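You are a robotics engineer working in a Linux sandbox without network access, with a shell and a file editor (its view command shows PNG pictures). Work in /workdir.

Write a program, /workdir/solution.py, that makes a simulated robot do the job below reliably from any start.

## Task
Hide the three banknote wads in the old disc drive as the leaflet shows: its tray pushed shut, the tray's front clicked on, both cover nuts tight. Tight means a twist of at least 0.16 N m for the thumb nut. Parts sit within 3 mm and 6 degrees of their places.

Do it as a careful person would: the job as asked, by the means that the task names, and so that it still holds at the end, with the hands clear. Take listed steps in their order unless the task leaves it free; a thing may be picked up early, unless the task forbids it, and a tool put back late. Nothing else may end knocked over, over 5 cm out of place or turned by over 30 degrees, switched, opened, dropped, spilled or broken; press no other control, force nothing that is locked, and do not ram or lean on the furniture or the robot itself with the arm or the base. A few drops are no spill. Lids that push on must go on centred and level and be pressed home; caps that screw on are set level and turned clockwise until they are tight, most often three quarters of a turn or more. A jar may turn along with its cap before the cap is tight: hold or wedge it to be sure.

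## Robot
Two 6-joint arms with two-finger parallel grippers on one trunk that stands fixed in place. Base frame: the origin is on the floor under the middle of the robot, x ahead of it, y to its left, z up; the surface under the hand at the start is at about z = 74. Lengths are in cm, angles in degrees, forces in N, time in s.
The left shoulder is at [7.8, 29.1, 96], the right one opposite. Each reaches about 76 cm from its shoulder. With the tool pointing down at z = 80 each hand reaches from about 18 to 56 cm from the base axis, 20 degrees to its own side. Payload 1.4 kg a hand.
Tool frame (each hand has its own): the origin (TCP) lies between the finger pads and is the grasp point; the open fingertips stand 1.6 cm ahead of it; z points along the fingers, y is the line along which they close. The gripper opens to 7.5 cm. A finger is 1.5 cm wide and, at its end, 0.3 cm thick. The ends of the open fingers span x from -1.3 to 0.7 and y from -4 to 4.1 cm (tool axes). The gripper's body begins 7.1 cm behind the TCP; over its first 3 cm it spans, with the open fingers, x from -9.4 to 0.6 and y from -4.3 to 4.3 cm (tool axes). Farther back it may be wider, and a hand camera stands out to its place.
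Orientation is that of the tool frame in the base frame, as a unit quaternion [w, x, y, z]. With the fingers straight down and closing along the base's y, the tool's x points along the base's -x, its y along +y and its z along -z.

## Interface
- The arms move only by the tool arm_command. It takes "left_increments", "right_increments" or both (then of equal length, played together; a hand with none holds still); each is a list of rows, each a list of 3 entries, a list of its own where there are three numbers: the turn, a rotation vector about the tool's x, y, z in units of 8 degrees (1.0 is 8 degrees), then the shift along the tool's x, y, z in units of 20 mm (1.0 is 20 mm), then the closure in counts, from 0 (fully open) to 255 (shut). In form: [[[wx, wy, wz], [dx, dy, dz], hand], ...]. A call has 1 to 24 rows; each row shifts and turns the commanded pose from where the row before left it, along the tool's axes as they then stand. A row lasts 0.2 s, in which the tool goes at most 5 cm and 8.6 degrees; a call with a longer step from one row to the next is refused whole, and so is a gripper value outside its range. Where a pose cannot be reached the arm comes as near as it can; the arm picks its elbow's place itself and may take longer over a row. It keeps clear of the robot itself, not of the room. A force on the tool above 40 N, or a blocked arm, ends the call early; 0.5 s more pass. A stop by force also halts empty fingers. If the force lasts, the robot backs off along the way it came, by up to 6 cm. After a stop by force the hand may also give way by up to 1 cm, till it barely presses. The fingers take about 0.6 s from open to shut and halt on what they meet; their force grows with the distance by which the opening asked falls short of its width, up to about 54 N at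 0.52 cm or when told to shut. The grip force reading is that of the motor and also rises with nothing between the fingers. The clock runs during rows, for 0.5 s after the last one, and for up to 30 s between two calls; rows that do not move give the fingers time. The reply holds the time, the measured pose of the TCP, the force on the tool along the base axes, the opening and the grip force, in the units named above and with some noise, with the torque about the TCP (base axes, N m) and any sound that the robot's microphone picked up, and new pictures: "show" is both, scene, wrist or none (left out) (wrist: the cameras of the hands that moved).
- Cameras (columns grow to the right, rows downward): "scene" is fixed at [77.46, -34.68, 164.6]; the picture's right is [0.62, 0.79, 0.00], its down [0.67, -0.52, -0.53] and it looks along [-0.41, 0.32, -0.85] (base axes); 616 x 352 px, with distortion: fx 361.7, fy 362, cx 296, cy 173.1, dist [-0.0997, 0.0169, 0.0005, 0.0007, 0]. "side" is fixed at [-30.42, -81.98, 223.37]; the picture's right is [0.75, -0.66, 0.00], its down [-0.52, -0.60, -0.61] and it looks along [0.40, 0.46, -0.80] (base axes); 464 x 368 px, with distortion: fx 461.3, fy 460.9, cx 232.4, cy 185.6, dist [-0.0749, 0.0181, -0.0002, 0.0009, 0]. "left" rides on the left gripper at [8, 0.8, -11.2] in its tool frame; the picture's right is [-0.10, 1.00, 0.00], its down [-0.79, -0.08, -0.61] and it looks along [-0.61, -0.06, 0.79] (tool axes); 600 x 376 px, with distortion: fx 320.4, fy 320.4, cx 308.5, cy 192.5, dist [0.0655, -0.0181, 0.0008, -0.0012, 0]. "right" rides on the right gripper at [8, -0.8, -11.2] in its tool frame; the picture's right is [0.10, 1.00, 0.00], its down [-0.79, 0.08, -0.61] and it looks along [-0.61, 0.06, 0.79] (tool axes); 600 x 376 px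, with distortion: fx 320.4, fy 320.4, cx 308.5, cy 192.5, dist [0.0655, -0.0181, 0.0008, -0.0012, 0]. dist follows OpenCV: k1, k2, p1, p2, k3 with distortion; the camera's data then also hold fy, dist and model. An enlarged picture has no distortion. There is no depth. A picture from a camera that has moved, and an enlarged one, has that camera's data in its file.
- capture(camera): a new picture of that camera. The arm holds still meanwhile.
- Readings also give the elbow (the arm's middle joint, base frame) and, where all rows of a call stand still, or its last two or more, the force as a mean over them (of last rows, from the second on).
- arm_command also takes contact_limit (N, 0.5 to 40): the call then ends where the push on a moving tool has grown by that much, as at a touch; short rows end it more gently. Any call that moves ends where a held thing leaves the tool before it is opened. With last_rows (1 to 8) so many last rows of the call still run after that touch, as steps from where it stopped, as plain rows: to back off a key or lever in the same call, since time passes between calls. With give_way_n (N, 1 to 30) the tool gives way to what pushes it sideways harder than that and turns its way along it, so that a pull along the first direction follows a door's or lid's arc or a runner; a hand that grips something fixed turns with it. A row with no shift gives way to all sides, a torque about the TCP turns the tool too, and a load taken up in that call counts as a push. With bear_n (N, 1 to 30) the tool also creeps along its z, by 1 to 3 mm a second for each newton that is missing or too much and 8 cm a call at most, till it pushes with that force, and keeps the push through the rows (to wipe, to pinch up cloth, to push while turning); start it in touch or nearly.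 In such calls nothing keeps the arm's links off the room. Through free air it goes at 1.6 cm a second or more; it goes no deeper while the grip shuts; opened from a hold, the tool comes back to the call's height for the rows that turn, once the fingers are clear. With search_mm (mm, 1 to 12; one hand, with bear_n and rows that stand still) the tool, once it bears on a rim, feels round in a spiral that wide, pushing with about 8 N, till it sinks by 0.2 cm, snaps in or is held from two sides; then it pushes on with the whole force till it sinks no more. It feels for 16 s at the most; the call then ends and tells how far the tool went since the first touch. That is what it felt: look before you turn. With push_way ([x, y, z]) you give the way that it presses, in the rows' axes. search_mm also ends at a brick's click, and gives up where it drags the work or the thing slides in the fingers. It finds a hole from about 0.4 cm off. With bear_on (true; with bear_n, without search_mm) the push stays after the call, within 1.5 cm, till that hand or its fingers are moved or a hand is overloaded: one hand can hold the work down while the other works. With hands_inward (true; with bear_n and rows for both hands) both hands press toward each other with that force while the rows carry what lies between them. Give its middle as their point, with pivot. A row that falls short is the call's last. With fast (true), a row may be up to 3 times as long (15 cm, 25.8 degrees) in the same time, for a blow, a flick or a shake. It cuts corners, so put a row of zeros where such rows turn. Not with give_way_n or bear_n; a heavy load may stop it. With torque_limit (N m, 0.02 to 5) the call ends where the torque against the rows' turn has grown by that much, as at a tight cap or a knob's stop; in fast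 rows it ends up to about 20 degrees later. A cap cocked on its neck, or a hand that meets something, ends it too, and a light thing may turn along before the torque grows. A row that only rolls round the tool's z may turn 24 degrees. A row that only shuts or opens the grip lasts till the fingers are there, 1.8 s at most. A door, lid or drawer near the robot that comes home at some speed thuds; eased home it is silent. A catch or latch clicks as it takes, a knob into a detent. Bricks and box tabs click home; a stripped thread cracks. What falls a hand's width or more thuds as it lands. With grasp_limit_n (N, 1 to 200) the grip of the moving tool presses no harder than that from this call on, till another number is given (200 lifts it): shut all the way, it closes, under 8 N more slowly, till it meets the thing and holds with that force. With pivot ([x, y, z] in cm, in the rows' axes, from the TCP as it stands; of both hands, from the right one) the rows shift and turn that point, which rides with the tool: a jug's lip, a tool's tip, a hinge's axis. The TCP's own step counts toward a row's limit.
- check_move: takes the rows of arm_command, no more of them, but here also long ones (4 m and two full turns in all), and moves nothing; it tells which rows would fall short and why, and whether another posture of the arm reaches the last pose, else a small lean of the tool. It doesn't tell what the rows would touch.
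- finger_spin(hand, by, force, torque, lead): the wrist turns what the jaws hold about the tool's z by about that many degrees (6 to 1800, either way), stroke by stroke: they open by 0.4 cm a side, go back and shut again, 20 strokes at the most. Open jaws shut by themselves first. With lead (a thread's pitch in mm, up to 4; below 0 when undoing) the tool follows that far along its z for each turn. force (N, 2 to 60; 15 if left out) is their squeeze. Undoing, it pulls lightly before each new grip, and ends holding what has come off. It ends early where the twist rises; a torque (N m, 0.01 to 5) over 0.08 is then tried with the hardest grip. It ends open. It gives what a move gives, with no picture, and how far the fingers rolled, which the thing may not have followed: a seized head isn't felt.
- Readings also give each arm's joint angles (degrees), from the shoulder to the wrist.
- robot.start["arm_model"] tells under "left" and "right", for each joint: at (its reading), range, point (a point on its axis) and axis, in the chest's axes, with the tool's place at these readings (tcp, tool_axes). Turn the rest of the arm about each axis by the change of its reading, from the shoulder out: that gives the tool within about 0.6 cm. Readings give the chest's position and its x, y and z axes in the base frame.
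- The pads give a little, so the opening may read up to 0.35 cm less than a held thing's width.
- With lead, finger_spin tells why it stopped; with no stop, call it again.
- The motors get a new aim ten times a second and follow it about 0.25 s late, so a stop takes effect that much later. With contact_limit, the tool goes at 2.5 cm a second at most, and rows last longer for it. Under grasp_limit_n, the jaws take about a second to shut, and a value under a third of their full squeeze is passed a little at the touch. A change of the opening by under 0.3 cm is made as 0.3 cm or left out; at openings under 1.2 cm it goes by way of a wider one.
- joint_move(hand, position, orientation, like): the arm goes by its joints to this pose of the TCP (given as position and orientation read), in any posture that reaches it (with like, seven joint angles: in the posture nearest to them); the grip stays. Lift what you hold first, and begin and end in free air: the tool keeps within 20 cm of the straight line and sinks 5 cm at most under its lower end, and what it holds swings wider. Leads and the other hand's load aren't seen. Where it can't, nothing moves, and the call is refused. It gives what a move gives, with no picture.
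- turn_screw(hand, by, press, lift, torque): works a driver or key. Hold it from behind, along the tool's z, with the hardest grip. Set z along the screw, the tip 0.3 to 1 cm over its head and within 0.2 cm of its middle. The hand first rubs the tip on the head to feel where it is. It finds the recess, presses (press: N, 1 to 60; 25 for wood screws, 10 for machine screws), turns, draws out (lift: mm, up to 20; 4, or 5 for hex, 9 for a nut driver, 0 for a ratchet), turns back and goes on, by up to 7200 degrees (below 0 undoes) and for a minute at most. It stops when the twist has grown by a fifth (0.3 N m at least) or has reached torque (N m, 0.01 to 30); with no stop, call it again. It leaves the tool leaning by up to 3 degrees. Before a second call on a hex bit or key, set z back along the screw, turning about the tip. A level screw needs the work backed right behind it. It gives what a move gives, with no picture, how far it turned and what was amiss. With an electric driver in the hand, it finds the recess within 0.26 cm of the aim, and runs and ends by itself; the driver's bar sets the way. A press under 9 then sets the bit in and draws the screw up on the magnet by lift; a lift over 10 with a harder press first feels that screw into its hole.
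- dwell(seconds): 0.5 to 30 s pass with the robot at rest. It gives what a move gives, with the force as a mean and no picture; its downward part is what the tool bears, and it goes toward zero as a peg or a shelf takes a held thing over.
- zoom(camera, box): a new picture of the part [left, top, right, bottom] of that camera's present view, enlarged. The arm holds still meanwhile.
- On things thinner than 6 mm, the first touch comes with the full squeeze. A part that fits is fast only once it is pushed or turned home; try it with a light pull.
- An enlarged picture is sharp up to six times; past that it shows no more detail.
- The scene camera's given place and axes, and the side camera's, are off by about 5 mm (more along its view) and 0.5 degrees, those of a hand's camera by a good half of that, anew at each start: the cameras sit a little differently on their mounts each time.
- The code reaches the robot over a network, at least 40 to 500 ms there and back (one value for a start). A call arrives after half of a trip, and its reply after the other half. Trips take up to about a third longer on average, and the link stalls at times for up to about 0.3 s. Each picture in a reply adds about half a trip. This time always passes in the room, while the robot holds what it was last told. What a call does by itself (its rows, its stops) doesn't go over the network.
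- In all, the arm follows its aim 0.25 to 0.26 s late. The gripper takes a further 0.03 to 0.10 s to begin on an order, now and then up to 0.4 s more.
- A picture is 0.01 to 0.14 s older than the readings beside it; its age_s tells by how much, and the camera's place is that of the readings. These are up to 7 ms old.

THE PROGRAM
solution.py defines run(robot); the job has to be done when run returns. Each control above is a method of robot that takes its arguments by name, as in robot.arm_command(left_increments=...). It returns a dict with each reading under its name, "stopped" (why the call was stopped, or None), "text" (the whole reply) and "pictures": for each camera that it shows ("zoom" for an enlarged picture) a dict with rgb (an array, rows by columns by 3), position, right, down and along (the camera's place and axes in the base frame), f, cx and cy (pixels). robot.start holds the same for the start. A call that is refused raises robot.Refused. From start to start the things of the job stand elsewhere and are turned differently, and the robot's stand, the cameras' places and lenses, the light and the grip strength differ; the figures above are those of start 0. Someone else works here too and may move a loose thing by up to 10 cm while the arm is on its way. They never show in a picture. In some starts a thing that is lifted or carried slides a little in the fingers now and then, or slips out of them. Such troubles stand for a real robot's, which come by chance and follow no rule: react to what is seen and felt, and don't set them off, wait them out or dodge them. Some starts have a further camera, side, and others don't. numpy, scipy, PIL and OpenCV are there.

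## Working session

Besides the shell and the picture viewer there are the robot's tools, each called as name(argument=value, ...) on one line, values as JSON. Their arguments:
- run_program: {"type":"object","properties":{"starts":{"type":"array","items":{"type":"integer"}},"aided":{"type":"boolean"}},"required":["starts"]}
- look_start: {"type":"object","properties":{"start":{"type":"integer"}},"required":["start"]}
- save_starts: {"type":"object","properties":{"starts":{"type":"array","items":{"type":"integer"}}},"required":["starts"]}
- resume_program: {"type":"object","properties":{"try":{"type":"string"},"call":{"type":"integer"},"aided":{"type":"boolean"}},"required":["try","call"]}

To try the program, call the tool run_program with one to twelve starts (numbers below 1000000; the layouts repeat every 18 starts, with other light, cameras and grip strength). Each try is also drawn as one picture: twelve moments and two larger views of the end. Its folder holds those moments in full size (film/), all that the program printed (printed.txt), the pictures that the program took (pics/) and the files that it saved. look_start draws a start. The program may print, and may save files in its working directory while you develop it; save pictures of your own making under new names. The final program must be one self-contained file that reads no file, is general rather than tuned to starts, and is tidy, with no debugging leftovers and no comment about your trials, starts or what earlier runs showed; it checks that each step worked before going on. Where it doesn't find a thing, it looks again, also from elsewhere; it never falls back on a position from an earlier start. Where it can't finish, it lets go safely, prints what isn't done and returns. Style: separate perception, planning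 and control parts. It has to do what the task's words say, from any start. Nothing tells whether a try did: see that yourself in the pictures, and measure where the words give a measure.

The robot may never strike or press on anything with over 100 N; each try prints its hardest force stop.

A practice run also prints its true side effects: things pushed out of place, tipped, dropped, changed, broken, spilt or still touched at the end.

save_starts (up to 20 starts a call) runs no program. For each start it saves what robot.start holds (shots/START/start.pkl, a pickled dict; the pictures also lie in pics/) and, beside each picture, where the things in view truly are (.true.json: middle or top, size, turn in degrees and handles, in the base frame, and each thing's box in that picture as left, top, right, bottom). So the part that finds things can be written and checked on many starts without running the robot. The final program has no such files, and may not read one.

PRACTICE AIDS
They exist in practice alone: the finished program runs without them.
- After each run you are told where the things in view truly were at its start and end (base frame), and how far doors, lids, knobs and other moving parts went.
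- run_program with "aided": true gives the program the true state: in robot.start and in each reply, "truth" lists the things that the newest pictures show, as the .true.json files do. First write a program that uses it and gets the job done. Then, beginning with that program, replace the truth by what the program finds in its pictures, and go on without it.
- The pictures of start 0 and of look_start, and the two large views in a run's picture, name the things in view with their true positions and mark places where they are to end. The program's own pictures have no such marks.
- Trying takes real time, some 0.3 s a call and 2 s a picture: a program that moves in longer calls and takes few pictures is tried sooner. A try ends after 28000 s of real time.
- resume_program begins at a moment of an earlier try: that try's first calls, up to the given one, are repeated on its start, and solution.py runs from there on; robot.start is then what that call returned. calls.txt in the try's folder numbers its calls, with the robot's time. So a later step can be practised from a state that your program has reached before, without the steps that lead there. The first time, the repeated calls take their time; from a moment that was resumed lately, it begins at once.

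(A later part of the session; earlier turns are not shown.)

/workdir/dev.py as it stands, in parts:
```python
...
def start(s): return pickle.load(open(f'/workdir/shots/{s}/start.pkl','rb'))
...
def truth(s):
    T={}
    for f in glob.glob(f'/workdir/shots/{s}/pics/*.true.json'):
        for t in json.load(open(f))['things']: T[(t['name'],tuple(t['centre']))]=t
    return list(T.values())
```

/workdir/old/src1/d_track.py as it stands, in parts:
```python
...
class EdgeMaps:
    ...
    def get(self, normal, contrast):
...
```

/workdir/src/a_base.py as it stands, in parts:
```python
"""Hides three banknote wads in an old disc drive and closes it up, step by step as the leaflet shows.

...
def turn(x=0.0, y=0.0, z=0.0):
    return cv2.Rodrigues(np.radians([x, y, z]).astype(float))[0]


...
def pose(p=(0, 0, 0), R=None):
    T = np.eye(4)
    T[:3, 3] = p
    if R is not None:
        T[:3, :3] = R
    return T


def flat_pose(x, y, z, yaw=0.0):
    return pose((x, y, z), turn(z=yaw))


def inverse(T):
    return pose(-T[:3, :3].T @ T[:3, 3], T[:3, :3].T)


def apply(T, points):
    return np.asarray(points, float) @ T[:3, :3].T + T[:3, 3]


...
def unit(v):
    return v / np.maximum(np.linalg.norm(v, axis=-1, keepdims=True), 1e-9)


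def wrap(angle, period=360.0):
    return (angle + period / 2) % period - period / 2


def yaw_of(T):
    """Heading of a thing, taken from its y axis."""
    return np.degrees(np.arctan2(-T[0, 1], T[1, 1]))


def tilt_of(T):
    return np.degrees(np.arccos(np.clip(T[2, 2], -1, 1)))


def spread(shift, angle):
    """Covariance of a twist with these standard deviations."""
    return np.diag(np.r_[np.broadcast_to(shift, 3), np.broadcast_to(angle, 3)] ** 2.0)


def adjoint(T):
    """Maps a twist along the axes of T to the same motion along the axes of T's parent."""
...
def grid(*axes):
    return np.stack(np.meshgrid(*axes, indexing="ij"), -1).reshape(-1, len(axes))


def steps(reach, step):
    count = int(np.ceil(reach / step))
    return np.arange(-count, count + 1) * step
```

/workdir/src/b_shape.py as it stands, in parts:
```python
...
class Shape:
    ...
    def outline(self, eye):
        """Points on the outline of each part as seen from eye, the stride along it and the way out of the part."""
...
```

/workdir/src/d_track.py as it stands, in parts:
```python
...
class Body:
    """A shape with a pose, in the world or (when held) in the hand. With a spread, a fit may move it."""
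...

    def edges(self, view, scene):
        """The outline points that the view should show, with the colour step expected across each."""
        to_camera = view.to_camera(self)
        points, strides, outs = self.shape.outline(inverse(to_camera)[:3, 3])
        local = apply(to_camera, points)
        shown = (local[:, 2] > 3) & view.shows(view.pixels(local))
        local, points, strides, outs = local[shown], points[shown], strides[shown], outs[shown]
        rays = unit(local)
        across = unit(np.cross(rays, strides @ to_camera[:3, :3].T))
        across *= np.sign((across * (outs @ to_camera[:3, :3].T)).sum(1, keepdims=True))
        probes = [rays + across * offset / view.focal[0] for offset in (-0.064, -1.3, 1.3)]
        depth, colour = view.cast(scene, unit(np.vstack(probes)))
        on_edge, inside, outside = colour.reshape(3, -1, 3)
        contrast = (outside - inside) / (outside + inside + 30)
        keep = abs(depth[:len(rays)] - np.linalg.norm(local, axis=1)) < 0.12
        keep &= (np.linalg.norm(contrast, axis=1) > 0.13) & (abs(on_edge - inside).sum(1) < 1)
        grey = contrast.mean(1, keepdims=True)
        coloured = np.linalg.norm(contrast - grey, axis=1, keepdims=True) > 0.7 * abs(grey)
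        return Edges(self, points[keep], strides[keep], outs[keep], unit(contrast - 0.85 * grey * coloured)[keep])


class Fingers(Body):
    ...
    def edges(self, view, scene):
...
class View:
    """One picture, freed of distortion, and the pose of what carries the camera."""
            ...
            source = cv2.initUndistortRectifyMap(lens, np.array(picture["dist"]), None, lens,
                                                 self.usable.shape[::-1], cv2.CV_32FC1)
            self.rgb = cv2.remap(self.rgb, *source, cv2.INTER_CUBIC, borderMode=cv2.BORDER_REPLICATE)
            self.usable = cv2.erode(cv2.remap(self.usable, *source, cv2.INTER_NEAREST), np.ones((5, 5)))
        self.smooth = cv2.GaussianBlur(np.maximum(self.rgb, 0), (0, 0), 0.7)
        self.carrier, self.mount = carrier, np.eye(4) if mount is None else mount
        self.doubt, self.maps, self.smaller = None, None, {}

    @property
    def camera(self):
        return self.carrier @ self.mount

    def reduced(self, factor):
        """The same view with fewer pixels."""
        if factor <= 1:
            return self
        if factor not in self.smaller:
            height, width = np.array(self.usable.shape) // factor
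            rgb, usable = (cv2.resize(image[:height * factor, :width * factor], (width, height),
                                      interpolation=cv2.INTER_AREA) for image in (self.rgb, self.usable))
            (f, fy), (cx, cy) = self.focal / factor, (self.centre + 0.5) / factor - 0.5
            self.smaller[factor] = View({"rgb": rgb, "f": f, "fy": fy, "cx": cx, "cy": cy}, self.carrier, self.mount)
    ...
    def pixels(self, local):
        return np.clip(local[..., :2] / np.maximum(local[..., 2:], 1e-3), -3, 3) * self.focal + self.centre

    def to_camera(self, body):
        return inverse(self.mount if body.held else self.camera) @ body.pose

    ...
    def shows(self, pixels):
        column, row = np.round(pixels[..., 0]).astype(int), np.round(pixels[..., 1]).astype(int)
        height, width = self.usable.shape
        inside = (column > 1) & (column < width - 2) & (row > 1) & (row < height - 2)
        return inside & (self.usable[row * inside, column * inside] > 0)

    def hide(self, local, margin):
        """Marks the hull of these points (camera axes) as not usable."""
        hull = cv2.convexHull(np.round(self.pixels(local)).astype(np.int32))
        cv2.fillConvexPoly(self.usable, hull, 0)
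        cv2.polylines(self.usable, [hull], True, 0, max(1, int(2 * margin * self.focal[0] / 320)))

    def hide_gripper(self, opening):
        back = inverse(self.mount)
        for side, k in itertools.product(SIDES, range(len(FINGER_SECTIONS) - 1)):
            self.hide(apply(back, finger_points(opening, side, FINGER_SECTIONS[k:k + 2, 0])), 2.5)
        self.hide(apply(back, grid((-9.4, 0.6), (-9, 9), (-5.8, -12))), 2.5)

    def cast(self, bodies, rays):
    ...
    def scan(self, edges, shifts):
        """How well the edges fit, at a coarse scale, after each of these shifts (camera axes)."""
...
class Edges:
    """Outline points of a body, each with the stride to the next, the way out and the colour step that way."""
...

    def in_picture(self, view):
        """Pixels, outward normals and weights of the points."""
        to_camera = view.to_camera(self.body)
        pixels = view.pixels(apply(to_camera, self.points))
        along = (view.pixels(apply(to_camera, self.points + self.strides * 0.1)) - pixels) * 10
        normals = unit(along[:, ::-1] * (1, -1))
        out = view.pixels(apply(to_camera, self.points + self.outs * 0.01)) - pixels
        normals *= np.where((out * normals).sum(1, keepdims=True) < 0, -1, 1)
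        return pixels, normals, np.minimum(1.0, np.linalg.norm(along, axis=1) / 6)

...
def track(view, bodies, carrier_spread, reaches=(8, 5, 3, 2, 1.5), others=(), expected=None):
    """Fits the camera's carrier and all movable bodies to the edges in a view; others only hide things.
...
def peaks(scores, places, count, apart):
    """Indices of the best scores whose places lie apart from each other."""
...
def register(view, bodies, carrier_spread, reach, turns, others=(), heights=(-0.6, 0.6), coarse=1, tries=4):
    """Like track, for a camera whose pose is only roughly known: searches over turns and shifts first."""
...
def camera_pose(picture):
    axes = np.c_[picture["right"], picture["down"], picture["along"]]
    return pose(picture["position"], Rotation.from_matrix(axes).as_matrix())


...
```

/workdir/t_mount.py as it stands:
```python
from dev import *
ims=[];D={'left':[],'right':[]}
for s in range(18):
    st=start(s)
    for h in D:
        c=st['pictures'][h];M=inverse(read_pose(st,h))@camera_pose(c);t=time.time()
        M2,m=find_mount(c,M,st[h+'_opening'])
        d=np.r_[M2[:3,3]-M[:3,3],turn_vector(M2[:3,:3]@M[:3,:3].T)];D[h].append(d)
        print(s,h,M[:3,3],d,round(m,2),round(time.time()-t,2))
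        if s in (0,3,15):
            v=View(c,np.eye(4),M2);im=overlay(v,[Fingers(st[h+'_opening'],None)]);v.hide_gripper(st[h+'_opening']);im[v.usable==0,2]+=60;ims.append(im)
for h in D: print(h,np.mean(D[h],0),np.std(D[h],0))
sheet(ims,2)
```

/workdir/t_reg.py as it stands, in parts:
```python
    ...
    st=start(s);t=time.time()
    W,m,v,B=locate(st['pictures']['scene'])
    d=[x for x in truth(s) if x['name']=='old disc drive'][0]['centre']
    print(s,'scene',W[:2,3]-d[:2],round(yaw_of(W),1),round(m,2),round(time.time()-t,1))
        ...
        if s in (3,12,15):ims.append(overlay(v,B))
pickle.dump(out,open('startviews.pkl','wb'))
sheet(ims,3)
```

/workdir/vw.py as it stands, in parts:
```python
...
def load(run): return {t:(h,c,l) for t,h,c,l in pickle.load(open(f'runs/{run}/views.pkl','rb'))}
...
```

View /workdir/v/a.png

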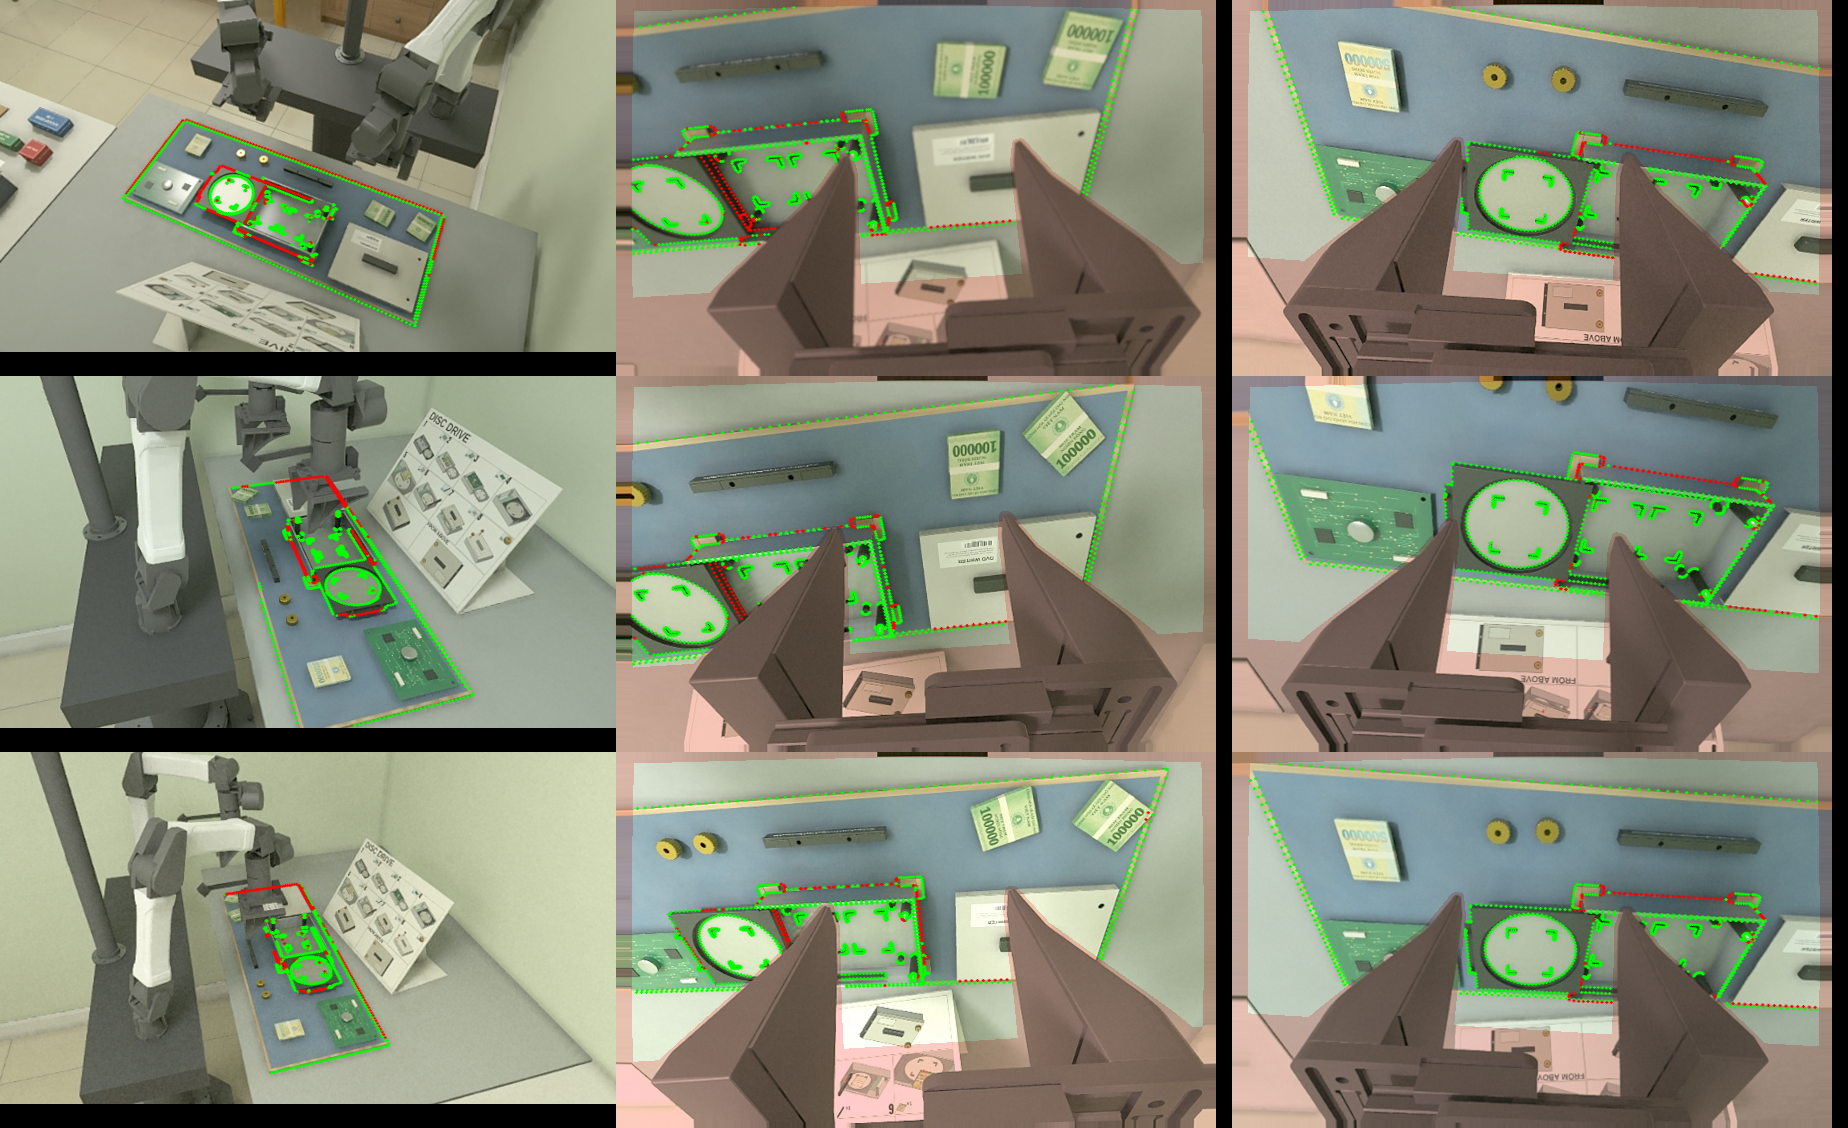

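```bash
cd /workdir
cat > src/f_find.py <<'EOF'

UPRIGHT = pose((0, 0, 0.76))
FACE_UP = pose((0, 0, 0.6), turn(y=-90))
FACE_DOWN = pose((0, 0, 0.61), turn(y=90))
UPSIDE_DOWN = pose((0, 0, 0.76), turn(y=180))
FLAT = np.eye(4)


class Part:
    """A loose part: what it looks like, where it belongs, and what is known of where it is."""

    def __init__(self, name, shape, goal, rests=(FLAT,), symmetry=180):
        self.name, self.shape, self.goal, self.rests, self.symmetry = name, shape, goal, rests, symmetry
        self.radius = np.linalg.norm(shape.points[:, :2], axis=1).max()
        self.pose, self.doubt, self.holder, self.fitted = None, None, None, False

    def body(self, slack=None):
        return Body(self.shape, self.pose, None if slack is None else self.doubt + slack, self.holder is not None)

    def lying_spread(self, place, shift, lift, tilt, yaw):
        """The covariance, along the part's axes, of a part that lies on a level surface."""
        A = adjoint(pose(R=place[:3, :3].T))
        return A @ spread((shift, shift, lift), (tilt, tilt, yaw if self.symmetry else 0.1)) @ A.T


class Scene:
    """The board, the drive with its tray, and the loose parts."""

    def __init__(self, parts):
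        self.parts, self.tray_out = parts, TRAY_TRAVEL

    def fixed(self):
        tray = pose((0, -self.tray_out, 0))
        return [Body(BOARD), Body(DRIVE), Body(TRAY, tray), Body(TRAY_BED, tray)]

    def lying(self, but=None):
        return [part for part in self.parts if part is not but and part.pose is not None and part.holder is None]

    def solids(self, but=None):
        return self.fixed() + [part.body() for part in self.lying(but)]

    def surface(self, places, but=None):
        """Height of what lies uppermost at each of these places (x, y)."""
        heights, eye = np.full(len(places), -BOARD_THICKNESS), np.r_[np.mean(places, axis=0), 2000]
        rays = unit(np.c_[places, np.zeros(len(places))] - eye)
        for body in self.solids(but):
            back = inverse(body.pose)
            depth = body.shape.cast(apply(back, eye), rays @ back[:3, :3].T)[0]
            heights = np.maximum(heights, eye[2] + depth * rays[:, 2])
        return heights


def locate_board(picture, scene):
    """The world's pose in the robot's base frame, from the fixed camera, and how well it matches."""
    camera, height = camera_pose(picture), TABLE_TOP + BOARD_THICKNESS
    view = View(picture, inverse(pose((47, 0, height))) @ camera)
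    A = adjoint(inverse(view.carrier))
    doubt = A @ spread((25, 25, 0.1), (0.05, 0.05, 15)) @ A.T + spread(0.6, 0.5)
    match = register(view, scene.fixed(), doubt, 24, steps(15, 3), heights=(0,), tries=5)
    world, eye = camera @ inverse(view.carrier), camera[:3, 3]
    middle = eye + (world[:3, 3] - eye) * (height - eye[2]) / (world[2, 3] - eye[2])
    return flat_pose(*middle, yaw_of(world)), match


def tint(view, body, scene):
    """How much redder a wad's top is than green, with the board's blue as the measure of the light."""
    top = grid(steps(2.7, 0.3), steps(2.1, 0.3), [body.shape.high[0, 2]])
    solids = [*scene.solids(), body]
    own, own_seen = view.colours(body, top, [body])
    board, board_seen = view.colours(Body(BOARD), grid(np.arange(-17, 11, 1.0), np.arange(-42, 36, 1.0), [0]), solids)
    if own_seen.sum() < 30 or board_seen.sum() < 30:
        return None
    colour = np.median(own[own_seen], axis=0) / np.median(board[board_seen], axis=0)
    return colour


def print_side(view, body):
    """Above zero if a wad's dark numerals lie on its -x side, as in the leaflet."""
    shades = []
    for side in SIDES:
        strip = grid(side * np.arange(1.3, 2.3, 0.1), steps(1.9, 0.1), [body.shape.high[0, 2]])
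        colours, seen = view.colours(body, strip, [body])
        shades.append((colours[:, 0], seen))
    seen = shades[0][1] & shades[1][1]
    if seen.sum() < 100:
        return 0.0
    return np.log(shades[1][0][seen].mean() / shades[0][0][seen].mean())


def candidates(view, part, scene, centre, reach, count):
    """Likely poses of a part within reach of centre, from a coarse scan of the view."""
    found, tile = [], 12.0
    for middle in centre + grid(*(steps(max(0.0, r - tile / 2), tile) for r in np.broadcast_to(reach, 2))):
        local = apply(inverse(view.camera), np.c_[middle + grid(steps(4, 4), steps(4, 4)), np.zeros(9)])
        shown = (local[:, 2] > 3) & view.shows(view.pixels(local))
        if not shown.any():
            continue
        scale = view.focal[0] / np.linalg.norm(local[shown], axis=1).mean()
        small = view.reduced(int(round(part.radius * scale / 42)))
        step = 2.5 / scale * view.focal[0] / small.focal[0]
        places = middle + grid(steps(tile / 2, step), steps(tile / 2, step))
        seen_at = apply(view.camera, local[shown]).mean(0)
        places = np.c_[places, scene.surface(places, part)]
        shifts = (places - seen_at) @ view.camera[:3, :3]
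        for rest, yaw in itertools.product(part.rests[:2], np.arange(0, min(180, part.symmetry + 1), 9)):
            body = Body(part.shape, flat_pose(*seen_at, yaw) @ rest)
            scores = small.scan([body.edges(small, [body, Body(GROUND)])], shifts)
            found += [(scores[k], flat_pose(*places[k], yaw), rest) for k in peaks(scores, places, 2, part.radius)]
    if not found:
        return []
    apart = np.array([np.r_[place[:2, 3], part.radius / 2 * np.cos(np.radians(2 * yaw_of(place) + (0, 90)))]
                      for _, place, _ in found])
    return [found[k][1] for k in peaks([score for score, _, _ in found], apart, count, 0.4 * part.radius)]


def fit_part(view, part, scene, place):
    """Fits a part that lies near this pose, with the camera held fixed."""
    body = Body(part.shape, place, part.lying_spread(place, 1.0, 0.4, 1.5, 8))
    track(view, [body], spread(1e-3, 1e-3), (7, 5, 3, 2, 1.5), scene.solids(part))
    return body


def search(view, part, scene, centre, reach):
    """Fits of a part within reach of centre, the best first."""
    yaws = (0, 180) if part.symmetry > 180 else (0,)
    fits = [fit_part(view, part, scene, place @ flat_pose(0, 0, 0, yaw) @ rest)
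            for place in candidates(view, part, scene, centre, reach, 5) for rest in part.rests for yaw in yaws]
    return sorted(fits, key=lambda body: -body.match)

EOF
cat > t_find.py <<'EOF'
from dev import *
SV=pickle.load(open('startviews.pkl','rb'))
def parts():
    return [Part('cover',COVER,None,symmetry=360),Part('card',CARD,None),Part('green',THICK_WAD,None),Part('slim',SLIM_WAD,None),Part('front',FRONT,None,(UPRIGHT,FACE_UP,FACE_DOWN,UPSIDE_DOWN),360),Part('nut',NUT,None,symmetry=0)]
for s in map(int,sys.argv[1:]):
    st=start(s);T=truth(s);O=np.r_[[x for x in T if x['name']=='old disc drive'][0]['centre'][:2],74.8]
    for h in ('left','right'):
        v=View(st['pictures'][h],*SV[s,h]);v.hide_gripper(7.49);S=Scene(parts())
        for p in S.parts:
            t=time.time();F=search(v,p,S,np.array([-3.5,-3]),(18,42));o=[];seen=[]
            for b in F:
                if b.match<.3 or any(np.linalg.norm(b.pose[:2,3]-x)<.3 for x in seen) and p.name not in('front','cover'):continue
                seen.append(b.pose[:2,3])
                k=min(T,key=lambda x:np.linalg.norm(np.array(x['centre'][:2])-O[:2]-b.pose[:2,3]));d=b.pose[:3,3]-np.r_[np.array(k['centre'][:2])-O[:2],0]
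                tag=k['name'].replace('banknote wad','').replace('dummy circuit ','').replace('drive ','').replace('tray ','').replace('thumb ','') if np.hypot(*d[:2])<1.5 else f'??{b.pose[:2,3].round()}'
                x=f"{b.match:.2f}/{b.seen:.0f} {tag}"
                if tag[0]!='?':x+=f" {d.round(1)} y{wrap(yaw_of(b.pose)-k.get('yaw',0)-90):.0f}"
                if p.name=='front':x+=f" t{tilt_of(b.pose):.0f}"
                if p.name in('green','slim'):
                    c=tint(v,b,S);x+=f" c{None if c is None else np.log(c[[0,2]]/c[1])} p{print_side(v,b):.2f}"
                o.append(x)
            print(s,h[0],p.name,round(time.time()-t,1),' | '.join(o[:4]))
EOF
python3 t_find.py 0 3 6 15
```

```text
0 l cover 2.3 0.94/73 cover [ 0.   0.1 -0. ] y0 | 0.80/59 cover [-0.   0.1 -0. ] y-180 | 0.54/54 ??[ 5. 23.] | 0.53/32 ??[2. 1.]
0 l card 3.3 0.73/20 ??[  5. -35.] | 0.55/19 ??[  3. -32.]
0 l green 1.6 0.94/42 green  [ 0.1  0.2 -0.3] y0 c[ 0.12 -0.53] p0.50 | 0.92/31 green  [ 0.   0.1 -0. ] y-0 c[ 0.12 -0.53] p0.58 | 0.78/13 ??[-20.   3.] cNone p0.00 | 0.42/43 green  [ 0.7 -0.6  0. ] y90 c[ 0.1  -0.54] p0.17
0 l slim 1.5 0.92/41 green  [0.1 0.1 0.3] y-0 c[ 0.13 -0.54] p0.54 | 0.85/31 green  [ 0.3  0.5 -0.1] y-0 c[ 0.1  -0.55] p0.49 | 0.44/21 ??[-3. 18.] c[ 0.24 -0.22] p0.16 | 0.44/28 ??[-2. 18.] c[ 0.24 -0.22] p0.05
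0 l front 4.7 0.86/14 ??[  8. -17.] t90 | 0.86/14 ??[  8. -17.] t90 | 0.85/13 ??[  8. -17.] t90 | 0.83/13 ??[  8. -17.] t0
0 l nut 0.2 0.79/29 nut [-0. -0.  0.] y-0
0 r cover 2.3 0.91/57 cover [-0.   0.1 -0. ] y0 | 0.73/58 cover [-0.1  1.1  0. ] y-180 | 0.61/55 ??[-1. 24.] | 0.59/46 ??[2. 2.]
0 r card 3.5 0.73/116 card [ 0.3 -0.3  0.2] y-0 | 0.34/116 ??[  2. -37.]
0 r green 1.6 0.90/22 slim  [ 0.1 -0.2 -0. ] y0 c[ 0.43 -0.26] p0.16 | 0.35/46 ??[-10. -34.] c[ 0.44 -0.27] p0.66
0 r slim 1.6 0.93/33 slim  [ 0.4 -0.6 -0.2] y0 c[ 0.42 -0.25] p0.12 | 0.49/42 ??[ -9. -34.] c[ 0.42 -0.29] p-0.65 | 0.46/30 ??[-2. 19.] c[ 0.4  -0.07] p0.02 | 0.42/44 ??[-10. -34.] c[ 0.43 -0.28] p0.35
0 r front 5.3 0.88/16 ??[  8. -15.] t90 | 0.88/16 ??[  8. -15.] t90 | 0.88/16 ??[  8. -15.] t180 | 0.88/16 ??[  8. -15.] t0
0 r nut 0.2 0.83/27 nut [-0. -0. -0.] y-128 | 0.80/30 nut [-0. -0. -0.] y0 | 0.38/18 ??[-8.  9.]
3 l cover 2.1 0.89/99 cover [-0.  0. -0.] y0 | 0.83/99 cover [-0.  0. -0.] y-180 | 0.59/56 ??[ 5. -1.] | 0.58/48 ??[ 5. -1.]
3 l card 3.2 
3 l green 1.5 0.93/31 green  [ 0.   0.1 -0. ] y180 c[ 0.14 -0.53] p-0.42 | 0.78/30 green  [ 0.1  0.1 -0.1] y-180 c[ 0.13 -0.54] p-0.42 | 0.42/39 green  [0.9 0.7 0. ] y-90 c[ 0.07 -0.54] p0.47 | 0.37/42 green  [0.9 0.6 0. ] y90 c[ 0.11 -0.49] p-0.50
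3 l slim 1.4 0.89/31 green  [0.2 0.2 0.1] y-180 c[ 0.14 -0.55] p-0.41 | 0.74/40 green  [ 0.1  0.4 -0.1] y180 c[ 0.11 -0.56] p-0.44 | 0.44/38 green  [0.9 0.8 0. ] y-90 c[ 0.08 -0.55] p0.34 | 0.42/40 green  [ 0.7 -0.5 -0. ] y89 c[ 0.11 -0.54] p0.07
3 l front 4.5 0.79/46 ??[  5. -12.] t0 | 0.72/29 ??[  5. -12.] t90 | 0.69/36 ??[  5. -12.] t180 | 0.68/18 ??[  8. -20.] t0
3 l nut 0.2 0.34/12 ??[ 6. 10.]
3 r cover 2.2 0.91/43 cover [-0.1  0.2 -0. ] y0 | 0.82/30 ??[2. 2.] | 0.78/32 ??[2. 2.] | 0.69/39 cover [-0.2  1.1  0.1] y-180
3 r card 3.3 0.76/65 card [ 0.4 -0.6  0.1] y0 | 0.37/69 ??[  7. -37.]
3 r green 1.5 0.87/20 slim  [ 0.1 -0.2 -0. ] y-0 c[ 0.3  -0.42] p0.18 | 0.41/38 slim  [ 0.8  0.5 -0. ] y90 c[ 0.3 -0.4] p-0.39
3 r slim 1.4 0.84/34 slim  [ 0.4 -0.6 -0. ] y1 c[ 0.29 -0.42] p0.18 | 0.49/36 ??[ -9. -34.] c[ 0.3  -0.44] p-0.71 | 0.42/37 ??[-10. -34.] c[ 0.3  -0.42] p0.38
3 r front 4.8 0.89/53 front [-0.1 -0.1  0.9] y-90 t0 | 0.87/31 ??[ 2. 14.] t0 | 0.87/17 ??[  8. -16.] t90 | 0.87/17 ??[  8. -16.] t90
3 r nut 0.2 0.86/23 nut [-0.  -0.1 -0.1] y174 | 0.80/25 nut [-0. -0. -0.] y0
6 l cover 2.2 0.96/92 cover [-0.   0.1  0. ] y-0 | 0.91/95 cover [-0.   0.1  0. ] y180 | 0.66/53 ??[ 5. 23.] | 0.54/26 ??[ 4. -1.]
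6 l card 3.6 
6 l green 1.4 0.94/38 green  [ 0.  0. -0.] y-180 c[ 0.13 -0.52] p-0.43 | 0.94/39 green  [ 0.1  0.2 -0.2] y-0 c[ 0.13 -0.52] p0.45 | 0.53/29 green  [ 0.1 -0.9 -0. ] y90 c[ 0.11 -0.53] p0.21 | 0.43/39 green  [ 0.7 -0.5  0. ] y-90 c[ 0.08 -0.51] p-0.23
6 l slim 1.4 0.90/39 green  [0.  0.2 0.3] y-0 c[ 0.12 -0.52] p0.47 | 0.87/37 green  [-0.   0.   0.4] y-179 c[ 0.13 -0.52] p-0.45 | 0.54/28 green  [ 0.3 -0.9 -0. ] y90 c[ 0.11 -0.53] p0.12
6 l front 4.6 0.84/95 front [-0.   0.1  0.7] y86 t90 | 0.80/14 ??[  8. -17.] t90 | 0.80/14 ??[  8. -17.] t90 | 0.78/65 front [-0.   0.1  0.7] y86 t90
6 l nut 0.2 0.58/10 nut [-0.  0.  0.] y76 | 0.41/11 ??[ 6. 10.]
6 r cover 2.5 0.91/63 cover [-0.   0.2 -0.1] y0 | 0.77/10 ??[ 8. -4.] | 0.75/67 cover [-0.1  1.2  0. ] y-180 | 0.73/32 ??[2. 2.]
6 r card 4.1 0.82/83 card [ 0.4 -0.3  0.2] y0 | 0.34/79 ??[  7. -36.]
6 r green 1.5 0.78/11 green  [-0.2  0.2 -0. ] y-180 c[ 0.2  -0.45] p0.00 | 0.64/20 green  [0.7 0.3 0. ] y91 c[ 0.15 -0.42] p-0.36 | 0.56/38 slim  [ 0.2 -0.2 -0.1] y-0 c[ 0.3  -0.31] p0.17 | 0.41/37 slim  [ 0.8  0.5 -0. ] y90 c[ 0.31 -0.31] p-0.41
6 r slim 1.5 0.90/37 slim  [ 0.3 -0.4  0. ] y0 c[ 0.31 -0.32] p0.19 | 0.66/19 green  [0.3 0.8 0. ] y-179 c[ 0.17 -0.46] p0.00 | 0.48/35 ??[ -9. -33.] c[ 0.31 -0.34] p-0.76 | 0.45/26 ??[-3. 19.] c[ 0.29 -0.13] p0.08
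6 r front 5.2 0.89/82 front [-0.1 -0.1  0.7] y-94 t90 | 0.89/80 front [-0.1 -0.1  0.7] y86 t90 | 0.87/16 ??[  8. -16.] t90 | 0.87/16 ??[  8. -16.] t90
6 r nut 0.2 0.76/25 nut [-0. -0. -0.] y76 | 0.75/25 nut [-0. -0. -0.] y-0
15 l cover 2.5 0.92/31 cover [-0.   0.1 -0.1] y-0 | 0.77/7 ??[ 8. -0.] | 0.71/32 cover [-0.1  0.1 -0.1] y180 | 0.63/10 ??[ 8. -0.]
15 l card 4.2 0.81/56 card [ 0.5 -0.9  0.1] y-0 | 0.42/51 ??[  4. -29.]
15 l green 1.5 0.90/36 green  [-0.1  0.1  0.1] y0 c[ 0.14 -0.43] p0.55 | 0.85/37 green  [-0.1  0.1  0.1] y-180 c[ 0.14 -0.44] p-0.56 | 0.58/27 green  [-0.9  0.5 -0. ] y-90 c[ 0.13 -0.46] p0.30
15 l slim 1.4 0.84/36 green  [ 0.1  0.4 -0. ] y180 c[ 0.14 -0.45] p-0.57 | 0.70/35 green  [0.  0.2 0.2] y0 c[ 0.15 -0.43] p0.52 | 0.67/26 green  [-0.7  0.7  0. ] y-90 c[ 0.13 -0.47] p0.25 | 0.30/19 ??[-2. 18.] c[ 0.26 -0.15] p0.05
15 l front 4.9 0.84/45 front [-0.1  0.2  0.9] y-90 t0 | 0.80/36 ??[6. 1.] t0 | 0.77/34 front [-0.1  0.2  0.5] y90 t90 | 0.75/69 front [-0.   0.2  0.6] y-90 t90
15 l nut 0.2 0.86/20 nut [-0.  -0.1 -0. ] y0 | 0.84/21 nut [-0. -0. -0.] y177
15 r cover 2.2 0.76/42 cover [-0.1  0.2 -0.1] y0 | 0.68/35 ??[2. 2.] | 0.64/36 cover [-0.1  1.1  0.1] y180 | 0.60/29 ??[2. 2.]
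15 r card 3.5 0.74/49 card [ 0.4 -0.6  0.1] y0 | 0.52/44 ??[  7. -37.] | 0.31/60 ??[  3. -36.]
15 r green 1.5 0.87/20 slim  [ 0.1 -0.2 -0. ] y0 c[ 0.3 -0.4] p0.17 | 0.41/37 slim  [ 0.8  0.5 -0. ] y90 c[ 0.32 -0.39] p-0.36
15 r slim 1.4 0.86/37 slim  [ 0.3 -0.5  0. ] y0 c[ 0.3  -0.39] p0.18 | 0.68/21 slim  [ 1.1  0.2 -0. ] y90 c[ 0.32 -0.41] p-0.24 | 0.50/35 ??[ -9. -34.] c[ 0.31 -0.41] p-0.76
15 r front 4.8 0.90/52 front [-0.1 -0.1  0.8] y-90 t0 | 0.84/16 ??[  8. -16.] t90 | 0.84/16 ??[  8. -16.] t90 | 0.84/15 ??[  8. -16.] t0
15 r nut 0.2 0.78/26 nut [-0.1 -0.  -0. ] y177 | 0.75/27 nut [-0. -0. -0.] y-0
```

```bash
cd /workdir && python3 - <<'EOF'
s=open('src/f_find.py').read()
a=s.index('def tint(');
s=s[:a]+'''def yellowness(view, body, scene):
    """Above zero if a wad's top is yellowish rather than green, with the board's blue as the measure of the light."""
    own, own_seen = view.colours(body, grid(steps(2.7, 0.3), steps(2.1, 0.3), body.shape.high[:1, 2]), [body])
    places = grid(np.arange(*BOARD_X, 1.3)[1:-1], np.arange(*BOARD_Y, 1.3)[1:-1], [0])
    board, board_seen = view.colours(Body(BOARD), places, [*scene.solids(), body])
    if own_seen.sum() < 30 or board_seen.sum() < 20:
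        return 0.0
    red, green, blue = np.log(np.median(own[own_seen], axis=0) / np.median(board[board_seen], axis=0))
    return red - green + 0.4 * (blue - green) - 0.07


def numerals_side(view, body):
    """Above zero if a wad's dark numerals lie on its -x side, as in the leaflet."""
    (near, near_seen), (far, far_seen) = (
        view.colours(body, grid(side * np.arange(1.3, 2.3, 0.1), steps(1.9, 0.1), body.shape.high[:1, 2]), [body])
        for side in SIDES)
    seen = near_seen & far_seen
    return np.log(far[seen, 0].mean() / near[seen, 0].mean()) if seen.sum() > 100 else 0.0


def candidates(view, part, scene, centre, reach, highest):
    """Likely places of a part within reach of centre, from a coarse scan of the view."""
    found, tile = [], 14.0
    for middle in centre + grid(*(steps(max(0.0, r - tile / 2), tile) for r in np.broadcast_to(reach, 2))):
        local = apply(inverse(view.camera), np.c_[middle + grid(steps(5, 2.5), steps(5, 2.5)), np.zeros(25)])
        shown = (local[:, 2] > 3) & view.shows(view.pixels(local))
        if shown.sum() < 2:
            continue
        seen_at, distance = apply(view.camera, local[shown]).mean(0), np.linalg.norm(local[shown], axis=1).mean()
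        small = view.reduced(int(np.ceil(part.radius * view.focal[0] / distance / 45)))
        step = 2.5 * distance / small.focal[0]
        places = middle + grid(steps(tile / 2, step), steps(tile / 2, step))
        places = np.c_[places, scene.surface(places, part)]
        places = places[places[:, 2] < highest]
        for yaw in np.arange(0, min(180, part.symmetry + 1), 9) if len(places) else ():
            body = Body(part.shape, flat_pose(*seen_at, yaw) @ part.rests[0])
            edges = body.edges(small, [body, Body(GROUND)]).thinned(50)
            scores = small.scan([edges], (places - seen_at) @ view.camera[:3, :3])
            found += [(scores[k], flat_pose(*places[k], yaw)) for k in peaks(scores, places, 2, part.radius)]
    if not found:
        return []
    apart = np.array([np.r_[place[:2, 3], part.radius / 2 * np.cos(np.radians(2 * yaw_of(place) + (0, 90)))]
                      for _, place in found])
    return [found[k][1] for k in peaks([score for score, _ in found], apart, 6, 0.5 * part.radius)]


def fit_part(view, part, scene, place, shift=1.0):
    """Fits a part that lies near this pose, with the camera held fixed."""
    body = Body(part.shape, place, part.lying_spread(place, shift, 0.35, 1.5, 8 * shift))
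    track(view, [body], spread(1e-3, 1e-3), (7, 5, 3, 2, 1.5), scene.solids(part))
    return body


def fit_any_way_up(view, part, scene, place):
    """Fits of a part at this place in each of the ways it can lie, the best first."""
    yaws = (0, 180) if part.symmetry > 180 else (0,)
    fits = [fit_part(view, part, scene, place @ flat_pose(0, 0, 0, yaw) @ rest) for rest in part.rests for yaw in yaws]
    return sorted(fits, key=lambda body: -body.evidence)


def search(view, part, scene, centre, reach, highest=0.1):
    """The best fit of a part within reach of centre, on a surface no higher than highest, or None."""
    fits = []
    for place in candidates(view, part, scene, centre, reach, highest):
        body = fit_part(view, part, scene, place @ part.rests[0])
        if body.match > 0.35 and len(part.rests) * part.symmetry > 180:
            body = fit_any_way_up(view, part, scene, flat_pose(*body.pose[:2, 3], place[2, 3], yaw_of(body.pose)))[0]
        if body.match < 0.6 or view.share_shown(body) < 0.45:
            continue
        if scene.clearance(apply(body.pose, part.shape.points), part) < -0.45:
            continue
        if part.shape in (THICK_WAD, SLIM_WAD):
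            if yellowness(view, body, scene) * (1 if part.shape is SLIM_WAD else -1) <= 0:
                continue
            if numerals_side(view, body) < 0:
                body = fit_part(view, part, scene, body.pose @ flat_pose(0, 0, 0, 180))
        fits.append(body)
    return max(fits, key=lambda body: body.evidence, default=None)

'''
s=s.replace('''    def surface(self, places, but=None):
        """Height of what lies uppermost at each of these places (x, y)."""
        heights, eye = np.full(len(places), -BOARD_THICKNESS), np.r_[np.mean(places, axis=0), 2000]
        rays = unit(np.c_[places, np.zeros(len(places))] - eye)
        for body in self.solids(but):
''','''    def near(self, points, margin, but):
        """The solids that come within margin of the box round these points."""
        low, high = points.min(0) - margin, points.max(0) + margin
        outlines = ((body, apply(body.pose, body.shape.points)[:, :len(low)]) for body in self.solids(but))
        return [body for body, outline in outlines if (outline.min(0) < high).all() and (outline.max(0) > low).all()]

    def clearance(self, points, but=None):
        """Least distance from these points to the table or anything on it, up to 2 cm."""
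        return min(2.0, points[:, 2].min() + BOARD_THICKNESS,
                   *(body.shape.distance(apply(inverse(body.pose), points)).min() for body in self.near(points, 2, but)))

    def surface(self, places, but=None):
        """Height of what lies uppermost at each of these places (x, y)."""
        heights, eye = np.full(len(places), -BOARD_THICKNESS), np.r_[np.mean(places, axis=0), 2000]
        rays = unit(np.c_[places, np.zeros(len(places))] - eye)
        for body in self.near(places, 0.5, but):
''')
open('src/f_find.py','w').write(s)
s=open('src/d_track.py').read()
s=s.replace('''    def edges(self, view, scene):
        """The outline points that''','''    @property
    def evidence(self):
        return (self.match - 0.45) * self.seen

    def edges(self, view, scene):
        """The outline points that''')
s=s.replace('''    def in_picture(self, view):''','''    def thinned(self, count):
        keep = slice(None, None, len(self.points) // count + 1)
        return Edges(self.body, self.points[keep], self.strides[keep] * keep.step, self.outs[keep], self.contrast[keep])

    def in_picture(self, view):''')
s=s.replace('''    def hide(self, local, margin):''','''    def share_shown(self, body):
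        return self.shows(self.pixels(apply(self.to_camera(body), body.shape.points))).mean()

    def hide(self, local, margin):''')
open('src/d_track.py','w').write(s)
EOF
cat > t_find.py <<'EOF'
from dev import *
SV=pickle.load(open('startviews.pkl','rb'))
STAND=pose((0,0,.68))
def parts():
    return [Part('cover',COVER,None,symmetry=360),Part('card',CARD,None,(STAND,FLAT)),Part('green',THICK_WAD,None),Part('green',THICK_WAD,None),Part('slim',SLIM_WAD,None,(STAND,FLAT)),Part('front',FRONT,None,(UPRIGHT,FACE_UP,FACE_DOWN,UPSIDE_DOWN),360),Part('nut',NUT,None,symmetry=0),Part('nut',NUT,None,symmetry=0)]
for s in map(int,sys.argv[1:]):
    st=start(s);T=truth(s);O=np.r_[[x for x in T if x['name']=='old disc drive'][0]['centre'][:2],74.8]
    V=[];S=Scene(parts());t=time.time();o=[]
    for h in ('left','right'):
        v=View(st['pictures'][h],*SV[s,h]);v.hide_gripper(7.49);V.append(v)
    for p in S.parts:
        F=[b for v in V for b in [search(v,p,S,np.array([-3.5,-3]),(20,42))] if b]
        if not F:o.append(p.name+' NONE');continue
        b=max(F,key=lambda b:b.evidence);p.pose,p.doubt=b.pose,b.doubt
        k=min(T,key=lambda x:np.linalg.norm(np.array(x['centre'][:2])-O[:2]-b.pose[:2,3]));d=b.pose[:3,3]-np.r_[np.array(k['centre'][:2])-O[:2],0]
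        x=f"{p.name}{'' if p.name in k['name'] and np.hypot(*d[:2])<1 else ' WRONG '+str(b.pose[:3,3].round())} {b.match:.2f}/{b.seen:.0f} {np.hypot(*d[:2]):.1f} z{d[2]:.1f}"
        if p.name!='nut':x+=f" y{wrap(yaw_of(b.pose)-k.get('yaw',0)-90):.0f}"
        if p.name=='front':x+=f" t{tilt_of(b.pose):.0f}/{k['tilt']}"
        o.append(x)
    print(s,round(time.time()-t),' | '.join(o),flush=True)
EOF
export OMP_NUM_THREADS=1; (python3 t_find.py 0 1 2 3 4 5 6 7 8 > /tmp/a.txt &  python3 t_find.py 9 10 11 12 13 14 15 16 17 > /tmp/b.txt; wait); cat /tmp/a.txt /tmp/b.txt
```

```text
0 15 cover 0.94/75 0.1 z-0.0 y0 | card 0.78/117 0.1 z0.7 y-0 | green 0.93/42 0.2 z-0.2 y0 | green 0.92/31 0.1 z-0.0 y-0 | slim NONE | front WRONG [ 2. 14.  1.] 0.68/57 10.9 z0.7 y90 t0/0 | nut 0.86/25 0.0 z-0.0 | nut 0.82/27 0.0 z-0.0
1 11 cover 0.97/105 0.0 z0.0 y-0 | card 0.80/146 0.3 z0.3 y-0 | green 0.90/18 0.1 z-0.0 y-0 | green 0.70/24 0.1 z-0.0 y-0 | slim NONE | front WRONG [ 2. 14.  1.] 0.76/58 10.9 z0.7 y90 t90/0 | nut 0.85/19 0.1 z-0.0 | nut NONE
2 14 cover 0.88/66 0.1 z-0.0 y0 | card 0.81/68 0.1 z0.7 y0 | green 0.88/16 0.1 z0.0 y-0 | green 0.88/16 0.1 z-0.1 y0 | slim NONE | front 0.87/55 0.2 z0.8 y-90 t180/0 | nut 0.81/21 0.1 z0.0 | nut 0.80/21 0.0 z-0.0
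3 14 cover 0.89/99 0.1 z-0.0 y0 | card 0.80/64 0.1 z0.7 y-0 | green 0.93/31 0.1 z-0.1 y-0 | green 0.89/19 0.1 z-0.1 y0 | slim NONE | front 0.90/53 0.1 z0.9 y-90 t0/0 | nut 0.80/25 0.1 z-0.0 | nut 0.75/26 0.1 z-0.0
4 11 cover NONE | card 0.77/57 0.1 z0.7 y0 | green 0.76/33 0.1 z-0.0 y0 | green 0.88/17 0.1 z-0.0 y-0 | slim NONE | front 0.85/47 0.1 z0.8 y-90 t180/0 | nut 0.86/16 0.1 z-0.0 | nut 0.76/20 0.1 z-0.0
5 14 cover 0.93/45 0.0 z0.0 y0 | card 0.84/81 0.2 z0.8 y0 | green 0.87/27 0.1 z0.1 y-0 | green 0.72/33 0.1 z0.0 y0 | slim NONE | front 0.88/48 0.1 z0.8 y-90 t180/0 | nut 0.75/22 0.1 z-0.0 | nut 0.73/21 0.1 z-0.0
6 14 cover 0.96/92 0.1 z0.0 y-0 | card 0.83/82 0.1 z0.6 y0 | green 0.93/39 0.2 z-0.2 y-0 | green 0.94/38 0.0 z-0.0 y0 | slim NONE | front 0.89/82 0.1 z0.7 y-94 t90/90 | nut 0.76/25 0.1 z-0.0 | nut 0.75/25 0.1 z-0.0
7 14 cover 0.96/109 0.0 z-0.0 y-0 | card 0.78/113 0.1 z0.7 y-0 | green 0.93/31 0.1 z-0.0 y-0 | green 0.89/17 0.1 z-0.0 y-0 | slim NONE | front 0.78/54 0.7 z0.6 y99 t90/90 | nut 0.81/29 0.0 z-0.0 | nut 0.75/30 0.0 z-0.0
8 14 cover 0.89/90 0.1 z-0.0 y0 | card 0.81/72 0.1 z0.8 y-0 | green 0.75/28 0.1 z-0.0 y0 | green WRONG [-11. -33.  -0.] 0.85/17 0.3 z-0.0 y0 | slim NONE | front 0.87/51 0.2 z0.9 y-90 t1/0 | nut 0.77/21 0.1 z-0.0 | nut 0.75/22 0.1 z-0.0
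9 15 cover 0.91/89 0.1 z-0.0 y0 | card 0.82/81 0.1 z0.7 y0 | green 0.94/39 0.1 z-0.0 y-0 | green 0.91/22 0.1 z-0.0 y-0 | slim NONE | front 0.93/53 0.2 z0.9 y-90 t0/0 | nut 0.84/24 0.1 z-0.0 | nut 0.83/24 0.0 z-0.0
10 14 cover 0.78/38 0.4 z-0.0 y180 | card NONE | green 0.87/17 0.1 z-0.0 y0 | green 0.87/17 0.1 z-0.0 y1 | slim 0.79/32 0.8 z0.1 y1 | front 0.92/55 0.2 z0.6 y-91 t90/90 | nut 0.83/20 0.1 z-0.0 | nut 0.75/22 0.1 z-0.0
11 14 cover 0.94/92 0.1 z-0.1 y0 | card 0.79/112 0.1 z0.7 y-0 | green 0.93/35 0.1 z0.1 y0 | green 0.78/40 0.1 z-0.0 y0 | slim NONE | front 0.91/55 0.2 z0.9 y-90 t1/0 | nut 0.80/29 0.0 z-0.0 | nut 0.78/29 0.0 z-0.0
12 13 cover 0.96/82 0.1 z-0.0 y0 | card 0.79/124 0.1 z0.7 y-1 | green 0.83/38 0.1 z-0.1 y-0 | green 0.86/30 0.1 z-0.0 y0 | slim WRONG [-16.  33.   1.] 0.70/31 2.9 z0.7 y46 | front 0.70/88 0.2 z0.6 y-90 t90/0 | nut 0.88/20 0.0 z-0.0 | nut NONE
13 12 cover WRONG [ 3. 25.  0.] 0.70/37 1.0 z0.0 y-0 | card 0.77/63 0.1 z0.7 y0 | green 0.91/36 0.1 z-0.1 y-0 | green 0.83/29 0.2 z-0.1 y0 | slim NONE | front 0.84/56 0.2 z0.8 y-90 t180/0 | nut 0.75/23 0.1 z0.0 | nut 0.85/17 0.0 z-0.1
14 12 cover 0.93/42 0.1 z0.1 y0 | card 0.79/62 0.1 z0.7 y0 | green 0.88/18 0.1 z-0.0 y0 | green 0.85/19 0.1 z-0.1 y1 | slim NONE | front 0.88/79 0.2 z0.7 y-90 t90/90 | nut 0.74/22 0.1 z-0.0 | nut 0.85/17 0.1 z-0.1
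15 14 cover 0.92/31 0.1 z-0.1 y-0 | card 0.83/55 0.1 z0.7 y1 | green 0.90/36 0.1 z0.0 y0 | green 0.85/37 0.1 z0.1 y0 | slim NONE | front 0.90/52 0.2 z0.8 y-90 t0/0 | nut 0.79/25 0.0 z-0.0 | nut 0.80/23 0.1 z0.1
16 14 cover 0.80/25 0.1 z0.0 y0 | card 0.86/78 0.2 z0.8 y1 | green 0.72/26 0.1 z-0.0 y-0 | green 0.86/15 0.1 z-0.0 y0 | slim 0.78/36 0.7 z0.0 y0 | front 0.86/58 0.1 z0.8 y-90 t180/0 | nut 0.80/22 0.1 z-0.0 | nut 0.72/24 0.1 z-0.0
17 14 cover 0.94/52 0.1 z0.0 y0 | card NONE | green 0.92/33 0.1 z0.1 y0 | green 0.76/30 0.1 z-0.0 y0 | slim 0.77/33 0.7 z0.1 y1 | front 0.86/56 0.2 z0.8 y-90 t180/0 | nut 0.75/24 0.1 z-0.0 | nut 0.77/23 0.1 z-0.0
```

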